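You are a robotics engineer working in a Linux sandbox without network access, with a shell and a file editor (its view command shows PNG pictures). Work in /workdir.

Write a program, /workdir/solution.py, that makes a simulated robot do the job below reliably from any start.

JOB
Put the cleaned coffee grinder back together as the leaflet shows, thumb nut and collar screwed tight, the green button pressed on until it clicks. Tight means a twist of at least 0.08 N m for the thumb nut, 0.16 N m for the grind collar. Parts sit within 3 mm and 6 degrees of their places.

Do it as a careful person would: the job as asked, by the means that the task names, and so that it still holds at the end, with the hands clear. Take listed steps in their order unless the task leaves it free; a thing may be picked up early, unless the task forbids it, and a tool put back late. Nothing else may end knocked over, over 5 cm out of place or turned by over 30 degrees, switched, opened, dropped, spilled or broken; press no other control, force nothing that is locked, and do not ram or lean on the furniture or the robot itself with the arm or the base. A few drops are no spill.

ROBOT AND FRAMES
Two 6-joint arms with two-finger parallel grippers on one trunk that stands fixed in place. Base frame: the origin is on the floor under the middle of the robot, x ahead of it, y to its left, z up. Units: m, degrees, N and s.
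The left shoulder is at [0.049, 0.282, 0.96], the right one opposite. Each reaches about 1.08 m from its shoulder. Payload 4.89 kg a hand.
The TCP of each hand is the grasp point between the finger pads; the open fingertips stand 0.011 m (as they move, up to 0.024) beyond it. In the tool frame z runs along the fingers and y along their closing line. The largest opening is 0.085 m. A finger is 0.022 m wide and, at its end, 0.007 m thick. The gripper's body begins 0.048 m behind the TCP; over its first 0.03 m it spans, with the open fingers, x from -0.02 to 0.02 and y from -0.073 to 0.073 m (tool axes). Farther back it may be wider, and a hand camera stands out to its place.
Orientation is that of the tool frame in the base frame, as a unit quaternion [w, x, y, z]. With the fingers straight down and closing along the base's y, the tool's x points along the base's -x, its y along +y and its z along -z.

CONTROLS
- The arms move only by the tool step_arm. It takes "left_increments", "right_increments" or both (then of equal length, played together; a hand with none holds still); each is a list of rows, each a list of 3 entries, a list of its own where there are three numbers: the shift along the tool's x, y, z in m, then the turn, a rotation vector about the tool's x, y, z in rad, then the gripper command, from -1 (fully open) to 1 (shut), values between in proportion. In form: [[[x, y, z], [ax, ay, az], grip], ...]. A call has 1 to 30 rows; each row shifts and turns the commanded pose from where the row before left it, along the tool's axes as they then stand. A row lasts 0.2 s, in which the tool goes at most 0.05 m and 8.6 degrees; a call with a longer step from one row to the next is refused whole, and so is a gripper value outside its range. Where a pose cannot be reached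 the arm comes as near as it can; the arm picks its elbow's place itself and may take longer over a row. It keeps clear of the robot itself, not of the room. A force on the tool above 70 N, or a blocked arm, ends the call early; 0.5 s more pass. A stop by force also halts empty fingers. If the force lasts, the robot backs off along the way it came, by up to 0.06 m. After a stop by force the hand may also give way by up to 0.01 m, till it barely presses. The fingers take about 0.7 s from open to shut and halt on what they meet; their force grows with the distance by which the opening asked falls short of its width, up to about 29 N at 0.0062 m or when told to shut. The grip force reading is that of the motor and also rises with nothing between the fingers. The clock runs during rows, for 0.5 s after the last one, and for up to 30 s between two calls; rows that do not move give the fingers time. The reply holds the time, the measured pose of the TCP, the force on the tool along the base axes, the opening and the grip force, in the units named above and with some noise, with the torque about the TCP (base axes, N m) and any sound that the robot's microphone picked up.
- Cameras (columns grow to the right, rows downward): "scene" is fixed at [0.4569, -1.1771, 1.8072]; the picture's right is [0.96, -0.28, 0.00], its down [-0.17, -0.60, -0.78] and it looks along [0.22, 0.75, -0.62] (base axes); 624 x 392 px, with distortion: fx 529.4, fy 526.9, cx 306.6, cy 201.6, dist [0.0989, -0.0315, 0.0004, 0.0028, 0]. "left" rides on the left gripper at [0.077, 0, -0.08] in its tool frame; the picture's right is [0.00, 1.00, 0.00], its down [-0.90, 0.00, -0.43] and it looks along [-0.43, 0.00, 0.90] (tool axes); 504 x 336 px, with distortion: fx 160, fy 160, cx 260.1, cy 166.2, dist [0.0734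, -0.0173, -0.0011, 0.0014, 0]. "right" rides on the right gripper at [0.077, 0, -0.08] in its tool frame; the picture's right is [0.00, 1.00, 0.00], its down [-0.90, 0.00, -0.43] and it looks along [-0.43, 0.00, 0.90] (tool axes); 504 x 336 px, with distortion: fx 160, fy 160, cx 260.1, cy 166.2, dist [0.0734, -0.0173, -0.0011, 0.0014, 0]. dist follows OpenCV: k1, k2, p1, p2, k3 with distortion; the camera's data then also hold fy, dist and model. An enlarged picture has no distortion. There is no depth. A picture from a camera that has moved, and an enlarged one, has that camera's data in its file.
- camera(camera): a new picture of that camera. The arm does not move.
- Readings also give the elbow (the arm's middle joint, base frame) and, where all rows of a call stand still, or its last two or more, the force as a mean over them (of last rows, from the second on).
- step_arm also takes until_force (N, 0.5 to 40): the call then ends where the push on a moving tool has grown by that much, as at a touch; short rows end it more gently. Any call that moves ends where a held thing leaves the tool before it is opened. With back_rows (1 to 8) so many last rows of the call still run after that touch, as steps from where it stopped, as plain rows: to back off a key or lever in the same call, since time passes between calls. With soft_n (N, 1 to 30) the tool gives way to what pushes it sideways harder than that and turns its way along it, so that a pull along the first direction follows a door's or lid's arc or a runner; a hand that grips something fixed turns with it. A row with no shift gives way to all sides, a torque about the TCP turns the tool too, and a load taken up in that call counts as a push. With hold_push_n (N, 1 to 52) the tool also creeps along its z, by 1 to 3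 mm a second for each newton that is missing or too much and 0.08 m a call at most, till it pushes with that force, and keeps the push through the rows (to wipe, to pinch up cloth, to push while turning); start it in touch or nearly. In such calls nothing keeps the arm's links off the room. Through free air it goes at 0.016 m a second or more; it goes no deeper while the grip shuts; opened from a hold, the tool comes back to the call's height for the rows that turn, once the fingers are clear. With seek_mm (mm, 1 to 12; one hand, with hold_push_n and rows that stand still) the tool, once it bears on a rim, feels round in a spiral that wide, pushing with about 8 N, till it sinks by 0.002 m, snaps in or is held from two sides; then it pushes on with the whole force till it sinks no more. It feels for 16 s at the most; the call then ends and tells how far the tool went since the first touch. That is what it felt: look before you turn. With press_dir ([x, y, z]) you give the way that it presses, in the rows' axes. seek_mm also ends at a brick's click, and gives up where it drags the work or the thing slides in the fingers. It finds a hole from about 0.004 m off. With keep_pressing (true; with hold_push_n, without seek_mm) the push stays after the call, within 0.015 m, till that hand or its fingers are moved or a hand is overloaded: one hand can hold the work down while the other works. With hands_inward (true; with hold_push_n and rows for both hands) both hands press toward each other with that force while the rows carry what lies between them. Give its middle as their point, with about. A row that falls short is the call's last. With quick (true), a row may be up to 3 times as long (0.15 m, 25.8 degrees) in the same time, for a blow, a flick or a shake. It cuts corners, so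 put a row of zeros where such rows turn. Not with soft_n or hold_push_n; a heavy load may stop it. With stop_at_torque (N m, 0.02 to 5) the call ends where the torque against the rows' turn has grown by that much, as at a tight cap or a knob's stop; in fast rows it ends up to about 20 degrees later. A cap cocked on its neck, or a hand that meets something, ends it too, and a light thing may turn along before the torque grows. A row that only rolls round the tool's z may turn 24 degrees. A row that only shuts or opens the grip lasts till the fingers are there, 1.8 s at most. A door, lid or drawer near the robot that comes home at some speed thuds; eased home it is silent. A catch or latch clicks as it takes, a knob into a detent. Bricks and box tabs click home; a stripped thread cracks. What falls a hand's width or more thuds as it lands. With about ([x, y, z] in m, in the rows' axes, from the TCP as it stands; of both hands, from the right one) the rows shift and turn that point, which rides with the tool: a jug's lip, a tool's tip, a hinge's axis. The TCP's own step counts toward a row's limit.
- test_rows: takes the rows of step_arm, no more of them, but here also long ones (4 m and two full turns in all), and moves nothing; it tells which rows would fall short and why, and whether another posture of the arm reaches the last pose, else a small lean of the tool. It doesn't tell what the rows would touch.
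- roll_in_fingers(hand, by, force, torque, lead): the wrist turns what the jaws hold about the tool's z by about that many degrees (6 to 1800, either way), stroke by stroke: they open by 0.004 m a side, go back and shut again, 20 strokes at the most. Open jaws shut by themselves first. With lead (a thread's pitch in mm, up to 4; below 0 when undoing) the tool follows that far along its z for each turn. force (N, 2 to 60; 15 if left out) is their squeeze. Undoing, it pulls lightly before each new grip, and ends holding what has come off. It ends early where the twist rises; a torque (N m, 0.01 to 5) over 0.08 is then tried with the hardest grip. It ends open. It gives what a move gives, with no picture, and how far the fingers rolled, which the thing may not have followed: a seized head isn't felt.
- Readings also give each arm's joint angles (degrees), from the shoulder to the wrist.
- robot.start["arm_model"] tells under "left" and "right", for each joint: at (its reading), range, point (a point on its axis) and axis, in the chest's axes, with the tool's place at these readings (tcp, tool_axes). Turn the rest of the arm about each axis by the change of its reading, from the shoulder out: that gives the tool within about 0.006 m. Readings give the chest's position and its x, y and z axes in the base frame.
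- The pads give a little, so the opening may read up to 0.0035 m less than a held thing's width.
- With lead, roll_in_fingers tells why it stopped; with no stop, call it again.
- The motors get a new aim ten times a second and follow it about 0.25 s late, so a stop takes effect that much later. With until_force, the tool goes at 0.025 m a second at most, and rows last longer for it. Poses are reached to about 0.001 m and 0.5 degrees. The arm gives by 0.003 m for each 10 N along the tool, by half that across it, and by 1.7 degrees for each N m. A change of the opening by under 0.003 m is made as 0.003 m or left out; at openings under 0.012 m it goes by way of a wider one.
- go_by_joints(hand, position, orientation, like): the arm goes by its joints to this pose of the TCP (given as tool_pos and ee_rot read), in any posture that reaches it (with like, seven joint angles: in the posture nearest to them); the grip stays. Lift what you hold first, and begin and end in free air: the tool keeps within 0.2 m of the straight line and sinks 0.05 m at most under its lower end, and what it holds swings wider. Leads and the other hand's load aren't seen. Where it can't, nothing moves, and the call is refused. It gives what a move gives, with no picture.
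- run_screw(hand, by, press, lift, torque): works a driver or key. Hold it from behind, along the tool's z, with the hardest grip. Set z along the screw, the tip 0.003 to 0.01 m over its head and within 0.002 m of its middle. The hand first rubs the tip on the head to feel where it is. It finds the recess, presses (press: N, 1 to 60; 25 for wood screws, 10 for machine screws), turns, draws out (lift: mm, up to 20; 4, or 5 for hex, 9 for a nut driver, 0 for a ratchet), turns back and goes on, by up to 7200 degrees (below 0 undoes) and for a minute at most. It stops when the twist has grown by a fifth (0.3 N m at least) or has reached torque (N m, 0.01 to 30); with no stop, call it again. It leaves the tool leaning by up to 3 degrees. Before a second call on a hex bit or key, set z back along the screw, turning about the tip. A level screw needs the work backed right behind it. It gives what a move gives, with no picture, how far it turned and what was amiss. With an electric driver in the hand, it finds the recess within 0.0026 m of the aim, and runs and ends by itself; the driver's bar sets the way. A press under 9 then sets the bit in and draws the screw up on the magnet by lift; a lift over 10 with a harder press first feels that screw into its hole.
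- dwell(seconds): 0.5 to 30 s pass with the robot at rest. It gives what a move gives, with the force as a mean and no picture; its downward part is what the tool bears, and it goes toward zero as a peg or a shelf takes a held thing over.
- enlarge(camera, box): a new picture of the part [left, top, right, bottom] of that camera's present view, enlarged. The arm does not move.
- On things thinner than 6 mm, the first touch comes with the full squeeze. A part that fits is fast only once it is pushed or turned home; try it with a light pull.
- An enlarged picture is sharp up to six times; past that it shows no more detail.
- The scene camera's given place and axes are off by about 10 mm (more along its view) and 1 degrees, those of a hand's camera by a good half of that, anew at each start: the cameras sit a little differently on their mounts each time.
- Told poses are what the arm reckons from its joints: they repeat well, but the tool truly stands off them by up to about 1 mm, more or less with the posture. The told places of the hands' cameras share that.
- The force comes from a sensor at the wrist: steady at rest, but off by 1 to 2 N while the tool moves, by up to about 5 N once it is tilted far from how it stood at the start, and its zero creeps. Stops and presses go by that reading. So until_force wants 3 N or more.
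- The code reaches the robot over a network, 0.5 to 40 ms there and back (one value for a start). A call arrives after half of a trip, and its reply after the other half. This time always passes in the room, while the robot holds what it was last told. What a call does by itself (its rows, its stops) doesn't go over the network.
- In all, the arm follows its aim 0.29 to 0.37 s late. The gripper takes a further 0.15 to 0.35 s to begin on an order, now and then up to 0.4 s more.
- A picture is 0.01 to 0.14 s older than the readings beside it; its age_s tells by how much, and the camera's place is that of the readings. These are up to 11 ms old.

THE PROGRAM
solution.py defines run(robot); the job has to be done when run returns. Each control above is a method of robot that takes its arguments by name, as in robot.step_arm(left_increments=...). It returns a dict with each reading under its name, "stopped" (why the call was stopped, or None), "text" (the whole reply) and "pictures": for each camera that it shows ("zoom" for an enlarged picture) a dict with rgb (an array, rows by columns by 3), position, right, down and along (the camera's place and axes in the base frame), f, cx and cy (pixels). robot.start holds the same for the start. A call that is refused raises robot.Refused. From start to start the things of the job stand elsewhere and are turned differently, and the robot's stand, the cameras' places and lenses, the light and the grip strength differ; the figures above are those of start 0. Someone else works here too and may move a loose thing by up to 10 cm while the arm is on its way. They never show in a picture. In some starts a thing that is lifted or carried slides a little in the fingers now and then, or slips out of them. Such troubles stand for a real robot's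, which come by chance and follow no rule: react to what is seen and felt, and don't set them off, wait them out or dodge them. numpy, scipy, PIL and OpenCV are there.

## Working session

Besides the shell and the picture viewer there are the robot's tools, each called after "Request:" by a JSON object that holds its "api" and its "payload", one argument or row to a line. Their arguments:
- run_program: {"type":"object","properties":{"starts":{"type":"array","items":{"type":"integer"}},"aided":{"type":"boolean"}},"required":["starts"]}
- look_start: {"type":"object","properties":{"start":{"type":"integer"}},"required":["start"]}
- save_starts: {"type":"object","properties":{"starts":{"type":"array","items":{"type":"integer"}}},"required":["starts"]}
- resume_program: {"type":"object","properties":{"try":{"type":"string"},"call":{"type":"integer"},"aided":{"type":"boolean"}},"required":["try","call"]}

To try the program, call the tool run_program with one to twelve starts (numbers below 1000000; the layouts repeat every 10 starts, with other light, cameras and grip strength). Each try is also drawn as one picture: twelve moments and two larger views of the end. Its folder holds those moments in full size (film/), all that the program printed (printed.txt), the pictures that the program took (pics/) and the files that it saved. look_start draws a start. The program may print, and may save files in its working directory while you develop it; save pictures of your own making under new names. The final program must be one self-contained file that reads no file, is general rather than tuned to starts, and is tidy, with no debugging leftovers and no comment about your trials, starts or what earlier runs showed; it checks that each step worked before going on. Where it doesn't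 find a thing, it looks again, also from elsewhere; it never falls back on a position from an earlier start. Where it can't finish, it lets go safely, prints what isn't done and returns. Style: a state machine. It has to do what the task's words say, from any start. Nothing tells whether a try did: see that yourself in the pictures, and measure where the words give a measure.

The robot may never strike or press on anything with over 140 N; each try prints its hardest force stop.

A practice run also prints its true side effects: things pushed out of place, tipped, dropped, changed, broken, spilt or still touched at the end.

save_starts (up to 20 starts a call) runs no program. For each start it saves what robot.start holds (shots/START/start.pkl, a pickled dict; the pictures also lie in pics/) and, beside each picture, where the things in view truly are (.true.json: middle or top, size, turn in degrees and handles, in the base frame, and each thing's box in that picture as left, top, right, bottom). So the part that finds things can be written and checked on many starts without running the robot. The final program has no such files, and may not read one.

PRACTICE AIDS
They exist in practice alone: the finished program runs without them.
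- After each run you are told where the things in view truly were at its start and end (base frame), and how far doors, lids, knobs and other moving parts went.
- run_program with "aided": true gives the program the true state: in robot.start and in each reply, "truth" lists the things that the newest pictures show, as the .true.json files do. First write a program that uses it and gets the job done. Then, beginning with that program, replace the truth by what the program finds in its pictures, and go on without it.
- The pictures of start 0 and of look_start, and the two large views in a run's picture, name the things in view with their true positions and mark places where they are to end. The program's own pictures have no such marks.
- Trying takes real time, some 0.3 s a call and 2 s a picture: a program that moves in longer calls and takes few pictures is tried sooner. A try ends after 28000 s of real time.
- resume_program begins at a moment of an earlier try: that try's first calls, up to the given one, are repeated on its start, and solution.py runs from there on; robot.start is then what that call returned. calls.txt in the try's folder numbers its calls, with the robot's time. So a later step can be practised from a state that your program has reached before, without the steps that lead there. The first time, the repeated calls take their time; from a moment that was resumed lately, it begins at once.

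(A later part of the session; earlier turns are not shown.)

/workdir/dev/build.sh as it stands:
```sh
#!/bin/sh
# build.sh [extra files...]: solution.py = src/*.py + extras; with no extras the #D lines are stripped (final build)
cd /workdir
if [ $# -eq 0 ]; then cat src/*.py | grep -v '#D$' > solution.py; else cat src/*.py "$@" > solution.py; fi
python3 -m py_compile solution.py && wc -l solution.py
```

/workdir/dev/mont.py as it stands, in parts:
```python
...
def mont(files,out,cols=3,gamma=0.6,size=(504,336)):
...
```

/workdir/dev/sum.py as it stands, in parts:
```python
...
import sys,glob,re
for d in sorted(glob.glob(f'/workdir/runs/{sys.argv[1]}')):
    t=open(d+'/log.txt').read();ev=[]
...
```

Request:
{"api": "run_program", "payload": {
  "starts": [130,131,132,133,134,135,136,137,138,139]
}}

```text
start 130: the program ran to its end; ended at 772 s after 391 calls; force stops 0; side effects: none; picture: runs/062_start130/film.png
truly, at the start (base frame, m): grinder body middle [0.762, -0.008, 0.917], turned 81.0 degrees; paddle wheel middle [0.906, 0.119, 0.828], turned 94.0 degrees; cone burr middle [0.662, 0.183, 0.831], turned -159.0 degrees; ring burr middle [0.879, 0.443, 0.835], turned 49.0 degrees; gasket middle [0.847, 0.344, 0.827], turned -137.0 degrees; bean hopper middle [0.751, -0.294, 0.864], turned 88.0 degrees; finger guard middle [0.908, 0.214, 0.849], turned 73.0 degrees; hopper lid middle [0.81, -0.542, 0.836], turned -64.0 degrees; grounds cup middle [0.968, 0.05, 0.857], turned -6.0 degrees; thumb nut middle [0.837, -0.399, 0.829], turned 148.0 degrees; grind collar middle [0.7, 0.387, 0.847], turned -159.0 degrees; start button middle [0.758, 0.159, 0.829], turned 58.0 degrees
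truly, at the end (base frame, m): grinder body middle [0.762, -0.008, 0.917], turned 81.0 degrees; paddle wheel middle [0.723, -0.001, 0.978], turned 96.0 degrees; cone burr middle [0.723, -0.001, 0.993], turned -162.0 degrees; ring burr middle [0.723, -0.001, 0.993], turned 81.0 degrees; gasket middle [0.724, -0.001, 1.006], turned -148.0 degrees; bean hopper middle [0.723, -0.001, 1.054], turned 86.0 degrees; finger guard middle [0.724, -0.001, 1.046], turned 70.0 degrees; hopper lid middle [0.724, -0.001, 1.104], turned -21.0 degrees; grounds cup middle [0.808, -0.014, 0.871], turned 52.0 degrees; grind collar middle [0.723, -0.001, 0.997], turned -159.0 degrees; start button middle [0.851, 0.031, 0.844], turned 57.0 degrees
truly, parts that move: top plan drawer slides from 0 (shut) to 306 (open) mm: 0 at the start, 0 to 0 on the way, 0 at the end; top workshop drawer slides from 0 (shut) to 306 (open) mm: 0 at the start, 0 to 0 on the way, 0 at the end; third plan drawer slides from 0 (shut) to 306 (open) mm: 0 at the start, 0 to 0 on the way, 0 at the end; third workshop drawer slides from 0 (shut) to 306 (open) mm: 0 at the start, 0 to 0 on the way, 0 at the end; top guest drawer slides from 0 (shut) to 306 (open) mm: 0 at the start, 0 to 0 on the way, 0 at the end; third guest drawer slides from 0 (shut) to 306 (open) mm: 0 at the start, 0 to 0 on the way, 0 at the end; top spare drawer slides from 0 (shut) to 306 (open) mm: 0 at the start, 0 to 0 on the way, 0 at the end
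The grinder is put together.

start 131: the program ran to its end; ended at 906 s after 462 calls; force stops 0; side effects: none; picture: runs/062_start131/film.png
truly, at the start (base frame, m): grinder body middle [0.789, -0.059, 0.917], turned -92.0 degrees; paddle wheel middle [0.82, 0.122, 0.828], turned -105.0 degrees; cone burr middle [0.684, 0.214, 0.831], turned 55.0 degrees; ring burr middle [0.744, 0.42, 0.835], turned 85.0 degrees; gasket middle [0.901, 0.197, 0.827], turned -33.0 degrees; bean hopper middle [0.731, -0.256, 0.864], turned 176.0 degrees; finger guard middle [0.996, 0.195, 0.849], turned 63.0 degrees; hopper lid middle [0.705, -0.476, 0.836], turned 166.0 degrees; grounds cup middle [0.964, 0.103, 0.857], turned -73.0 degrees; thumb nut middle [0.765, -0.368, 0.829], turned 34.0 degrees; grind collar middle [0.77, 0.286, 0.847], turned -44.0 degrees; start button middle [0.863, 0.32, 0.829], turned -4.0 degrees
truly, at the end (base frame, m): grinder body middle [0.789, -0.058, 0.917], turned -92.0 degrees; paddle wheel middle [0.829, -0.06, 0.978], turned -85.0 degrees; cone burr middle [0.829, -0.06, 0.993], turned 50.0 degrees; ring burr middle [0.829, -0.061, 0.993], turned 90.0 degrees; gasket middle [0.829, -0.061, 1.006], turned -34.0 degrees; bean hopper middle [0.829, -0.061, 1.054], turned 176.0 degrees; finger guard middle [0.83, -0.061, 1.046], turned 74.0 degrees; hopper lid middle [0.83, -0.061, 1.104], turned 164.0 degrees; grounds cup middle [0.743, -0.057, 0.871], turned -30.0 degrees; grind collar middle [0.829, -0.06, 0.997], turned -45.0 degrees; start button middle [0.706, -0.107, 0.844], turned -6.0 degrees
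truly, parts that move: top workshop drawer slides from 0 (shut) to 306 (open) mm: 0 at the start, 0 to 0 on the way, 0 at the end; top plan drawer slides from 0 (shut) to 306 (open) mm: 0 at the start, 0 to 0 on the way, 0 at the end; third workshop drawer slides from 0 (shut) to 306 (open) mm: 0 at the start, 0 to 0 on the way, 0 at the end; top guest drawer slides from 0 (shut) to 306 (open) mm: 0 at the start, 0 to 0 on the way, 0 at the end; third plan drawer slides from 0 (shut) to 306 (open) mm: 0 at the start, 0 to 0 on the way, 0 at the end; third guest drawer slides from 0 (shut) to 306 (open) mm: 0 at the start, 0 to 0 on the way, 0 at the end; top spare drawer slides from 0 (shut) to 306 (open) mm: 0 at the start, 0 to 0 on the way, 0 at the end
The grinder is put together.

start 132: the program ran to its end; ended at 962 s after 472 calls; force stops 0; side effects: none; picture: runs/062_start132/film.png
truly, at the start (base frame, m): grinder body middle [0.82, -0.048, 0.917], turned -95.0 degrees; paddle wheel middle [0.73, 0.1, 0.828], turned 35.0 degrees; cone burr middle [0.805, 0.069, 0.831], turned -111.0 degrees; ring burr middle [0.876, 0.087, 0.835], turned -9.0 degrees; gasket middle [0.994, 0.012, 0.827], turned -77.0 degrees; bean hopper middle [0.711, -0.205, 0.864], turned -74.0 degrees; finger guard middle [0.746, 0.324, 0.849], turned -161.0 degrees; hopper lid middle [0.642, -0.528, 0.836], turned 164.0 degrees; grounds cup middle [1.001, 0.223, 0.857], turned -166.0 degrees; thumb nut middle [0.753, -0.358, 0.829], turned 104.0 degrees; grind collar middle [0.825, 0.236, 0.847], turned 112.0 degrees; start button middle [0.901, 0.177, 0.829], turned 84.0 degrees
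truly, at the end (base frame, m): grinder body middle [0.82, -0.048, 0.917], turned -95.0 degrees; paddle wheel middle [0.86, -0.052, 0.978], turned 32.0 degrees; cone burr middle [0.86, -0.052, 0.993], turned -109.0 degrees; ring burr middle [0.86, -0.052, 0.993], turned 84.0 degrees; gasket middle [0.86, -0.052, 1.006], turned -73.0 degrees; bean hopper middle [0.86, -0.052, 1.054], turned -73.0 degrees; finger guard middle [0.86, -0.053, 1.046], turned -138.0 degrees; hopper lid middle [0.859, -0.052, 1.104], turned 164.0 degrees; grounds cup middle [0.774, -0.045, 0.871], turned -171.0 degrees; grind collar middle [0.86, -0.052, 0.997], turned 121.0 degrees; start button middle [0.735, -0.093, 0.844], turned 87.0 degrees
truly, parts that move: top workshop drawer slides from 0 (shut) to 306 (open) mm: 0 at the start, 0 to 0 on the way, 0 at the end; top plan drawer slides from 0 (shut) to 306 (open) mm: 0 at the start, 0 to 0 on the way, 0 at the end; third workshop drawer slides from 0 (shut) to 306 (open) mm: 0 at the start, 0 to 0 on the way, 0 at the end; third plan drawer slides from 0 (shut) to 306 (open) mm: 0 at the start, 0 to 0 on the way, 0 at the end; top guest drawer slides from 0 (shut) to 306 (open) mm: 0 at the start, 0 to 0 on the way, 0 at the end; third guest drawer slides from 0 (shut) to 306 (open) mm: 0 at the start, 0 to 0 on the way, 0 at the end
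The grinder is put together.

start 133: the program ran to its end; ended at 974 s after 635 calls; force stops 0; side effects: none; picture: runs/062_start133/film.png
truly, at the start (base frame, m): grinder body middle [0.736, -0.102, 0.917], turned -98.0 degrees; paddle wheel middle [0.943, -0.124, 0.828], turned -55.0 degrees; cone burr middle [0.801, 0.029, 0.831], turned -63.0 degrees; ring burr middle [0.92, 0.197, 0.835], turned 102.0 degrees; gasket middle [0.77, 0.264, 0.827], turned -87.0 degrees; bean hopper middle [0.674, -0.278, 0.864], turned -85.0 degrees; finger guard middle [0.936, 0.083, 0.849], turned 27.0 degrees; hopper lid middle [0.62, -0.617, 0.836], turned 76.0 degrees; grounds cup middle [0.905, 0.333, 0.857], turned -126.0 degrees; thumb nut middle [0.626, -0.383, 0.829], turned 29.0 degrees; grind collar middle [0.652, 0.098, 0.847], turned -73.0 degrees; start button middle [0.727, 0.167, 0.829], turned 28.0 degrees; leaflet middle [0.859, -0.486, 0.955], turned -97.0 degrees
truly, at the end (base frame, m): grinder body middle [0.735, -0.104, 0.917], turned -98.0 degrees; ring burr middle [0.775, -0.11, 0.993], turned 83.0 degrees; gasket middle [0.774, -0.11, 1.006], turned -80.0 degrees; bean hopper middle [0.775, -0.109, 1.054], turned -84.0 degrees; finger guard middle [0.776, -0.11, 1.046], turned 27.0 degrees; hopper lid middle [0.776, -0.109, 1.104], turned 74.0 degrees; grounds cup middle [0.69, -0.098, 0.871], turned -140.0 degrees; thumb nut middle [0.775, -0.109, 1.009], turned 29.0 degrees; grind collar middle [0.775, -0.109, 0.997], turned -71.0 degrees; start button middle [0.648, -0.145, 0.844], turned 28.0 degrees
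truly, parts that move: top workshop drawer slides from 0 (shut) to 306 (open) mm: 0 at the start, 0 to 0 on the way, 0 at the end; top plan drawer slides from 0 (shut) to 306 (open) mm: 0 at the start, 0 to 0 on the way, 0 at the end; third workshop drawer slides from 0 (shut) to 306 (open) mm: 0 at the start, 0 to 0 on the way, 0 at the end; third plan drawer slides from 0 (shut) to 306 (open) mm: 0 at the start, 0 to 0 on the way, 0 at the end; top guest drawer slides from 0 (shut) to 306 (open) mm: 0 at the start, 0 to 0 on the way, 0 at the end; top spare drawer slides from 0 (shut) to 306 (open) mm: 0 at the start, 0 to 0 on the way, 0 at the end; third guest drawer slides from 0 (shut) to 306 (open) mm: 0 at the start, 0 to 0 on the way, 0 at the end
gasket: the grinder is not where it was
gasket: no hand can take it to its seat
The grinder is put together.

start 134: the program ran to its end; ended at 756 s after 407 calls; force stops 0; side effects: none; picture: runs/062_start134/film.png
truly, at the start (base frame, m): grinder body middle [0.793, 0.203, 0.917], turned -82.0 degrees; paddle wheel middle [0.98, 0.251, 0.828], turned 77.0 degrees; cone burr middle [0.732, 0.579, 0.831], turned -163.0 degrees; ring burr middle [0.598, 0.583, 0.835], turned -4.0 degrees; gasket middle [0.637, 0.33, 0.827], turned -74.0 degrees; bean hopper middle [0.736, 0.014, 0.864], turned -65.0 degrees; finger guard middle [0.733, 0.345, 0.849], turned 144.0 degrees; hopper lid middle [0.77, -0.127, 0.836], turned -72.0 degrees; grounds cup middle [0.683, 0.436, 0.857], turned -57.0 degrees; thumb nut middle [0.861, -0.207, 0.829], turned -106.0 degrees; grind collar middle [0.848, 0.365, 0.847], turned 49.0 degrees; start button middle [0.776, 0.495, 0.829], turned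 120.0 degrees
truly, at the end (base frame, m): grinder body middle [0.793, 0.203, 0.917], turned -82.0 degrees; paddle wheel middle [0.832, 0.208, 0.978], turned 76.0 degrees; cone burr middle [0.832, 0.209, 0.993], turned -164.0 degrees; ring burr middle [0.833, 0.208, 0.993], turned -81.0 degrees; gasket middle [0.832, 0.208, 1.006], turned -76.0 degrees; bean hopper middle [0.832, 0.209, 1.054], turned -64.0 degrees; finger guard middle [0.833, 0.208, 1.046], turned 145.0 degrees; hopper lid middle [0.833, 0.208, 1.104], turned -64.0 degrees; grounds cup middle [0.748, 0.196, 0.871], turned -71.0 degrees; thumb nut middle [0.833, 0.208, 1.009], turned -106.0 degrees; grind collar middle [0.833, 0.208, 0.997], turned 53.0 degrees; start button middle [0.72, 0.14, 0.844], turned 121.0 degrees
truly, parts that move: top workshop drawer slides from 0 (shut) to 306 (open) mm: 0 at the start, 0 to 0 on the way, 0 at the end; top plan drawer slides from 0 (shut) to 306 (open) mm: 0 at the start, 0 to 0 on the way, 0 at the end; third workshop drawer slides from 0 (shut) to 306 (open) mm: 0 at the start, 0 to 0 on the way, 0 at the end; third plan drawer slides from 0 (shut) to 306 (open) mm: 0 at the start, 0 to 0 on the way, 0 at the end; top guest drawer slides from 0 (shut) to 306 (open) mm: 0 at the start, 0 to 0 on the way, 0 at the end; third guest drawer slides from 0 (shut) to 306 (open) mm: 0 at the start, 0 to 0 on the way, 0 at the end; top spare drawer slides from 0 (shut) to 306 (open) mm: 0 at the start, 0 to 0 on the way, 0 at the end
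The grinder is put together.

start 135: the program ran to its end; ended at 745 s after 390 calls; force stops 0; side effects: none; picture: runs/062_start135/film.png
truly, at the start (base frame, m): grinder body middle [0.795, -0.243, 0.917], turned 82.0 degrees; paddle wheel middle [0.843, 0.034, 0.828], turned 123.0 degrees; cone burr middle [0.806, 0.219, 0.831], turned 40.0 degrees; ring burr middle [0.823, -0.085, 0.835], turned 165.0 degrees; gasket middle [1.014, -0.002, 0.827], turned -164.0 degrees; bean hopper middle [0.677, -0.461, 0.864], turned 69.0 degrees; finger guard middle [0.727, 0.148, 0.849], turned 75.0 degrees; hopper lid middle [0.627, -0.636, 0.836], turned 177.0 degrees; grounds cup middle [0.907, -0.099, 0.857], turned 96.0 degrees; thumb nut middle [0.662, -0.198, 0.829], turned -79.0 degrees; grind collar middle [0.984, 0.194, 0.847], turned -129.0 degrees; start button middle [0.846, -0.033, 0.829], turned -164.0 degrees
truly, at the end (base frame, m): grinder body middle [0.793, -0.245, 0.917], turned 81.0 degrees; paddle wheel middle [0.754, -0.239, 0.978], turned 127.0 degrees; cone burr middle [0.754, -0.239, 0.993], turned 42.0 degrees; ring burr middle [0.754, -0.239, 0.993], turned 83.0 degrees; gasket middle [0.754, -0.239, 1.006], turned 170.0 degrees; bean hopper middle [0.754, -0.238, 1.054], turned 69.0 degrees; finger guard middle [0.754, -0.238, 1.046], turned 73.0 degrees; hopper lid middle [0.753, -0.238, 1.104], turned 175.0 degrees; grounds cup middle [0.838, -0.253, 0.871], turned -122.0 degrees; thumb nut middle [0.754, -0.239, 1.009], turned -80.0 degrees; grind collar middle [0.754, -0.239, 0.997], turned -128.0 degrees; start button middle [0.882, -0.206, 0.844], turned -119.0 degrees
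truly, parts that move: top plan drawer slides from 0 (shut) to 306 (open) mm: 0 at the start, 0 to 0 on the way, 0 at the end; top workshop drawer slides from 0 (shut) to 306 (open) mm: 0 at the start, 0 to 0 on the way, 0 at the end; third plan drawer slides from 0 (shut) to 306 (open) mm: 0 at the start, 0 to 0 on the way, 0 at the end; third workshop drawer slides from 0 (shut) to 306 (open) mm: 0 at the start, 0 to 0 on the way, 0 at the end; top guest drawer slides from 0 (shut) to 306 (open) mm: 0 at the start, 0 to 0 on the way, 0 at the end; third guest drawer slides from 0 (shut) to 306 (open) mm: 0 at the start, 0 to 0 on the way, 0 at the end; top spare drawer slides from 0 (shut) to 306 (open) mm: 0 at the start, 0 to 0 on the way, 0 at the end
The grinder is put together.

start 136: the program ran to its end; ended at 845 s after 468 calls; force stops 0; side effects: none; picture: runs/062_start136/film.png
truly, at the start (base frame, m): grinder body middle [0.797, 0.066, 0.917], turned -66.0 degrees; paddle wheel middle [0.969, 0.019, 0.828], turned 29.0 degrees; cone burr middle [0.967, 0.297, 0.831], turned 85.0 degrees; ring burr middle [0.741, 0.369, 0.835], turned 162.0 degrees; gasket middle [0.827, 0.416, 0.827], turned 29.0 degrees; bean hopper middle [0.735, -0.186, 0.864], turned -103.0 degrees; finger guard middle [0.916, 0.439, 0.849], turned -167.0 degrees; hopper lid middle [0.772, -0.511, 0.836], turned -72.0 degrees; grounds cup middle [0.849, 0.29, 0.857], turned 43.0 degrees; thumb nut middle [0.67, -0.088, 0.829], turned -66.0 degrees; grind collar middle [0.968, 0.15, 0.847], turned 94.0 degrees; start button middle [0.647, 0.012, 0.829], turned -134.0 degrees
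truly, at the end (base frame, m): grinder body middle [0.778, 0.079, 0.917], turned -63.0 degrees; paddle wheel middle [0.813, 0.097, 0.978], turned 27.0 degrees; cone burr middle [0.813, 0.098, 0.993], turned 88.0 degrees; ring burr middle [0.813, 0.097, 0.993], turned 117.0 degrees; gasket middle [0.814, 0.097, 1.006], turned 28.0 degrees; bean hopper middle [0.813, 0.097, 1.054], turned -98.0 degrees; finger guard middle [0.813, 0.097, 1.046], turned -162.0 degrees; hopper lid middle [0.813, 0.096, 1.104], turned -75.0 degrees; grounds cup middle [0.737, 0.058, 0.871], turned 40.0 degrees; thumb nut middle [0.813, 0.097, 1.009], turned -66.0 degrees; grind collar middle [0.813, 0.097, 0.997], turned 92.0 degrees; start button middle [0.729, -0.004, 0.844], turned -138.0 degrees
truly, parts that move: top plan drawer slides from 0 (shut) to 306 (open) mm: 0 at the start, 0 to 0 on the way, 0 at the end; third plan drawer slides from 0 (shut) to 306 (open) mm: 0 at the start, 0 to 0 on the way, 0 at the end; top guest drawer slides from 0 (shut) to 306 (open) mm: 0 at the start, 0 to 0 on the way, 0 at the end; top workshop drawer slides from 0 (shut) to 306 (open) mm: 0 at the start, 0 to 0 on the way, 0 at the end; third workshop drawer slides from 0 (shut) to 306 (open) mm: 0 at the start, 0 to 0 on the way, 0 at the end; top spare drawer slides from 0 (shut) to 306 (open) mm: 0 at the start, 0 to 0 on the way, 0 at the end; third guest drawer slides from 0 (shut) to 306 (open) mm: 0 at the start, 0 to 0 on the way, 0 at the end
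The grinder is put together.

start 137: the program ran to its end; ended at 859 s after 458 calls; force stops 0; side effects: none; picture: runs/062_start137/film.png
truly, at the start (base frame, m): grinder body middle [0.818, -0.096, 0.917], turned -81.0 degrees; paddle wheel middle [0.744, 0.237, 0.828], turned -22.0 degrees; cone burr middle [0.714, 0.014, 0.831], turned 72.0 degrees; ring burr middle [0.78, 0.114, 0.835], turned -18.0 degrees; gasket middle [1.005, 0.001, 0.827], turned 114.0 degrees; bean hopper middle [0.758, -0.268, 0.864], turned -18.0 degrees; finger guard middle [0.902, 0.345, 0.849], turned -34.0 degrees; hopper lid middle [0.836, -0.596, 0.836], turned -16.0 degrees; grounds cup middle [0.959, 0.13, 0.857], turned 103.0 degrees; thumb nut middle [0.819, -0.395, 0.829], turned -174.0 degrees; grind collar middle [0.749, 0.347, 0.847], turned -131.0 degrees; start button middle [0.719, 0.167, 0.829], turned 24.0 degrees
truly, at the end (base frame, m): grinder body middle [0.818, -0.096, 0.917], turned -81.0 degrees; paddle wheel middle [0.857, -0.089, 0.978], turned -20.0 degrees; cone burr middle [0.858, -0.09, 0.993], turned 66.0 degrees; ring burr middle [0.858, -0.09, 0.993], turned -83.0 degrees; gasket middle [0.857, -0.09, 1.006], turned 100.0 degrees; bean hopper middle [0.857, -0.089, 1.054], turned -15.0 degrees; finger guard middle [0.857, -0.088, 1.046], turned -39.0 degrees; hopper lid middle [0.856, -0.089, 1.104], turned -13.0 degrees; grounds cup middle [0.773, -0.104, 0.871], turned 158.0 degrees; grind collar middle [0.857, -0.09, 0.997], turned -129.0 degrees; start button middle [0.747, -0.161, 0.844], turned 25.0 degrees
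truly, parts that move: top workshop drawer slides from 0 (shut) to 306 (open) mm: 0 at the start, 0 to 0 on the way, 0 at the end; top plan drawer slides from 0 (shut) to 306 (open) mm: 0 at the start, 0 to 0 on the way, 0 at the end; third workshop drawer slides from 0 (shut) to 306 (open) mm: 0 at the start, 0 to 0 on the way, 0 at the end; third plan drawer slides from 0 (shut) to 306 (open) mm: 0 at the start, 0 to 0 on the way, 0 at the end; top guest drawer slides from 0 (shut) to 306 (open) mm: 0 at the start, 0 to 0 on the way, 0 at the end; third guest drawer slides from 0 (shut) to 306 (open) mm: 0 at the start, 0 to 0 on the way, 0 at the end; top spare drawer slides from 0 (shut) to 306 (open) mm: 0 at the start, 0 to 0 on the way, 0 at the end
The grinder is put together.

start 138: the program ran to its end; ended at 793 s after 417 calls; force stops 0; side effects: none; picture: runs/062_start138/film.png
truly, at the start (base frame, m): grinder body middle [0.809, 0.144, 0.917], turned 96.0 degrees; paddle wheel middle [0.74, 0.367, 0.828], turned 87.0 degrees; cone burr middle [0.718, 0.494, 0.831], turned -156.0 degrees; ring burr middle [0.859, 0.337, 0.835], turned 136.0 degrees; gasket middle [0.809, 0.595, 0.827], turned 151.0 degrees; bean hopper middle [0.765, -0.041, 0.864], turned -73.0 degrees; finger guard middle [0.756, 0.274, 0.849], turned -124.0 degrees; hopper lid middle [0.752, -0.259, 0.836], turned 72.0 degrees; grounds cup middle [1.018, 0.26, 0.857], turned 5.0 degrees; thumb nut middle [0.775, -0.144, 0.829], turned -30.0 degrees; grind collar middle [0.803, 0.48, 0.847], turned -19.0 degrees; start button middle [0.952, 0.391, 0.829], turned -126.0 degrees
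truly, at the end (base frame, m): grinder body middle [0.809, 0.144, 0.917], turned 96.0 degrees; paddle wheel middle [0.77, 0.139, 0.978], turned 88.0 degrees; cone burr middle [0.769, 0.14, 0.993], turned -161.0 degrees; ring burr middle [0.769, 0.139, 0.993], turned 96.0 degrees; gasket middle [0.769, 0.139, 1.006], turned 146.0 degrees; bean hopper middle [0.769, 0.139, 1.054], turned -75.0 degrees; finger guard middle [0.768, 0.139, 1.046], turned -124.0 degrees; hopper lid middle [0.77, 0.139, 1.104], turned 70.0 degrees; grounds cup middle [0.855, 0.147, 0.871], turned -68.0 degrees; grind collar middle [0.769, 0.14, 0.997], turned -15.0 degrees; start button middle [0.884, 0.204, 0.844], turned 139.0 degrees
truly, parts that move: top workshop drawer slides from 0 (shut) to 306 (open) mm: 0 at the start, 0 to 0 on the way, 0 at the end; top plan drawer slides from 0 (shut) to 306 (open) mm: 0 at the start, 0 to 0 on the way, 0 at the end; third workshop drawer slides from 0 (shut) to 306 (open) mm: 0 at the start, 0 to 0 on the way, 0 at the end; third plan drawer slides from 0 (shut) to 306 (open) mm: 0 at the start, 0 to 0 on the way, 0 at the end; top guest drawer slides from 0 (shut) to 306 (open) mm: 0 at the start, 0 to 0 on the way, 0 at the end; third guest drawer slides from 0 (shut) to 306 (open) mm: 0 at the start, 0 to 0 on the way, 0 at the end
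The grinder is put together.

start 139: the program ran to its end; ended at 863 s after 445 calls; force stops 0; side effects: none; picture: runs/062_start139/film.png
truly, at the start (base frame, m): grinder body middle [0.864, 0.03, 0.917], turned 59.0 degrees; paddle wheel middle [0.645, 0.296, 0.828], turned -55.0 degrees; cone burr middle [0.717, 0.486, 0.831], turned -46.0 degrees; ring burr middle [0.726, 0.236, 0.835], turned 75.0 degrees; gasket middle [0.851, 0.297, 0.827], turned 149.0 degrees; bean hopper middle [0.703, -0.193, 0.864], turned 165.0 degrees; finger guard middle [0.802, 0.373, 0.849], turned 90.0 degrees; hopper lid middle [0.698, -0.476, 0.836], turned -121.0 degrees; grounds cup middle [0.867, 0.196, 0.857], turned 35.0 degrees; thumb nut middle [0.683, -0.318, 0.829], turned -105.0 degrees; grind collar middle [0.956, 0.346, 0.847], turned 174.0 degrees; start button middle [0.661, 0.105, 0.829], turned 74.0 degrees
truly, at the end (base frame, m): grinder body middle [0.812, 0.051, 0.917], turned 35.0 degrees; paddle wheel middle [0.788, 0.083, 0.978], turned -57.0 degrees; cone burr middle [0.789, 0.084, 0.993], turned -47.0 degrees; ring burr middle [0.788, 0.083, 0.993], turned 36.0 degrees; gasket middle [0.788, 0.084, 1.006], turned 149.0 degrees; bean hopper middle [0.789, 0.084, 1.054], turned 164.0 degrees; finger guard middle [0.789, 0.083, 1.046], turned 87.0 degrees; hopper lid middle [0.789, 0.084, 1.104], turned -78.0 degrees; grounds cup middle [0.838, 0.014, 0.871], turned 31.0 degrees; grind collar middle [0.789, 0.083, 0.997], turned 176.0 degrees; start button middle [0.901, 0.015, 0.844], turned 87.0 degrees
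truly, parts that move: top plan drawer slides from 0 (shut) to 306 (open) mm: 0 at the start, 0 to 0 on the way, 0 at the end; third plan drawer slides from 0 (shut) to 306 (open) mm: 0 at the start, 0 to 0 on the way, 0 at the end; top workshop drawer slides from 0 (shut) to 306 (open) mm: 0 at the start, 0 to 0 on the way, 0 at the end; top guest drawer slides from 0 (shut) to 306 (open) mm: 0 at the start, 0 to 0 on the way, 0 at the end; third workshop drawer slides from 0 (shut) to 306 (open) mm: 0 at the start, 0 to 0 on the way, 0 at the end; third guest drawer slides from 0 (shut) to 306 (open) mm: 0 at the start, 0 to 0 on the way, 0 at the end; top spare drawer slides from 0 (shut) to 306 (open) mm: 0 at the start, 0 to 0 on the way, 0 at the end
The grinder is put together.
```

```bash
cd /workdir && cp solution.py keep/v062.py; mkdir -p keep/v062 && cp src/* keep/v062/; ls runs/062_start133 runs/062_start133/film | head -40; ls runs/062_start133/pics | wc -l; sed -n 215,330p runs/062_start133/calls.txt | cut -c1-120 | awk 'NR%1==0' | head -5
```

```text
runs/062_start133:
calls.txt
film
film.png
pics
printed.txt
solution.py

runs/062_start133/film:
00_0s.png
01_45s.png
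02_78s.png
03_106s.png
04_150s.png
05_218s.png
06_316s.png
07_455s.png
08_627s.png
09_740s.png
10_866s.png
11_974s.png
560
215 423.0 s step_arm
216 425.0 s step_arm
217 425.1 s enlarge
218 425.3 s test_rows
219 431.4 s step_arm
```

View /workdir/runs/062_start133/film.png

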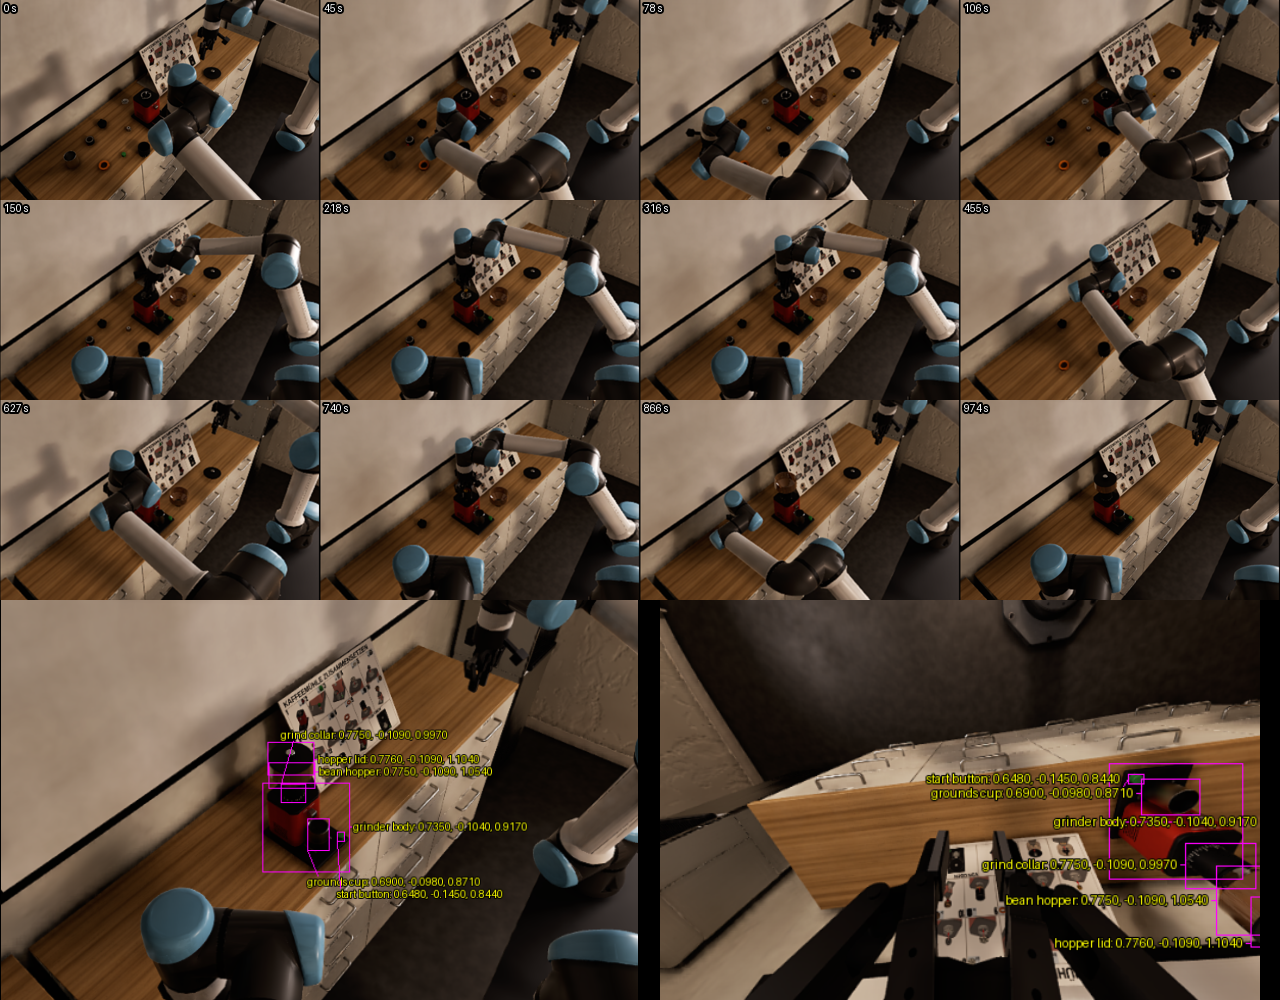

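```bash
cd /workdir && awk '$2>440 && $2<680 && ($4=="enlarge"||$4=="camera"){printf "%s@%d ",$1,$2}' runs/062_start133/calls.txt; echo; ls runs/062_start133/pics | head -8; cat dev/pp.py
```

```text
230@450 231@450 232@450 240@482 245@490 253@506 254@506 255@506 262@516 267@528 268@528 272@535 273@535 274@535 275@535 276@538 277@538 278@538 279@538 280@538 281@538 282@538 283@538 284@542 285@542 286@543 287@543 288@543 306@594 307@594 308@594 309@594 310@596 311@597 312@597 313@597 314@597 315@597 316@597 317@597 318@601 319@601 320@601 321@601 322@601 323@601 324@609 325@609 326@609 327@610 328@612 329@612 330@612 331@612 332@612 333@612 334@612 335@612 336@617 337@617 338@617 339@617 340@617 341@617 342@619 343@620 344@620 345@620 346@620 347@621 348@621 349@621 350@621 351@621 352@622 353@622 354@622 355@622 356@623 357@623 358@623 359@623 360@623 361@624 362@624 363@624 364@624 365@624 368@629 369@629 370@629 371@629 372@629 373@629 374@629 375@629 376@632 377@632 378@632 379@633 380@633 381@633 382@633 383@633 384@634 385@634 386@634 387@634 388@634 389@635 390@635 391@635 392@635 393@636 394@636 395@636 398@642 399@642 400@642 401@642 402@642 403@642 404@642 405@642 406@643 407@646 408@646 409@646 410@647 411@647 412@647 413@647 414@647 415@648 416@648 417@648 418@648 419@649 420@649 421@649 422@649 423@649 424@650 425@650 426@650 427@650 428@650 429@651 430@651 433@655 434@655 435@655 436@655 437@655 438@655 439@655 440@655 441@656 447@665 452@675 453@675 454@675 455@675 456@675 457@675 458@676 459@676 460@679 461@679 462@679 
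000_left.json
000_left.png
000_right.json
000_right.png
000_scene.json
000_scene.png
003_zoom.json
003_zoom.png
"""pp.py RUN:N ... -> /tmp/m.png of those views"""
import sys,pickle,glob,os,cv2
sys.path.insert(0,'/workdir/dev');from mont import mont
F=[]
for a in sys.argv[1:]:
    run,ns=a.split(':');R=pickle.load(open(glob.glob(f'/workdir/runs/{run}')[0]+'/rec.pkl','rb'))
    for n in ns.split(','):
        v=min(R['views'],key=lambda v:abs(v['n']-int(n)));im=cv2.imdecode(v['pic']['rgb'],1)[:,:,::-1].copy();cv2.putText(im,f"{run[-3:]} {v['n']} {v['state']}",(3,18),0,.6,(0,255,255),1);F.append(im)
W=int(os.environ.get('W',336));mont(F,'/tmp/m.png',min(len(F),1520//W),float(os.environ.get('G',.6)),(W,W*2//3))
```

```bash
cd /workdir && cat > dev/fp.py <<'E'
"""fp.py RUNDIR n n n -> /tmp/m.png of a final-build run's pictures (by call number)"""
import sys,glob,os,cv2
sys.path.insert(0,'/workdir/dev');from mont import mont
d=glob.glob(f'/workdir/runs/{sys.argv[1]}')[0]
calls=[int(l.split()[0]) for l in open(d+'/calls.txt') if l.split()[-1] in('enlarge','camera')]
files=sorted(f for f in glob.glob(d+'/pics/*.png') if '/000_' not in f)
print(len(calls),len(files),os.path.basename(files[-1]),calls[-1])
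F=[]
for n in sys.argv[2:]:
    k=min(range(len(calls)),key=lambda i:abs(calls[i]-int(n)));im=cv2.imread(files[k])[:,:,::-1].copy();cv2.putText(im,str(calls[k]),(3,18),0,.6,(0,255,255),1);F.append(im)
W=int(os.environ.get('W',336));mont(F,'/tmp/m.png',min(len(F),1520//W),float(os.environ.get('G',.6)),(W,W*2//3))
E
python3 dev/fp.py 062_start133 240 245 253 254 255 262 267 268 447 452 455 460
```

```text
277 277 687_zoom.png 633
```

View /tmp/m.png

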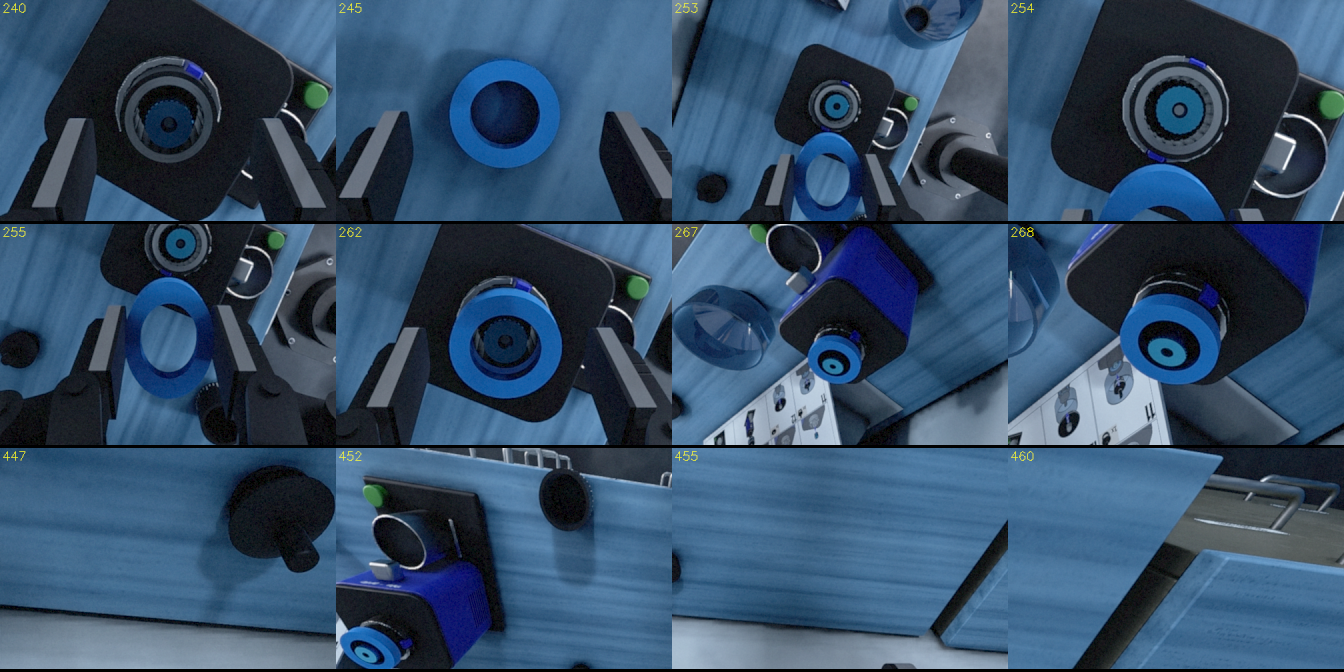

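```bash
cd /workdir && sed -i 's/cv2.imread(files\[k\])\[:,:,::-1\].copy()/cv2.imread(files[k])/' dev/fp.py && dev/build.sh dev/rec.py
```

```text
2268 solution.py
```

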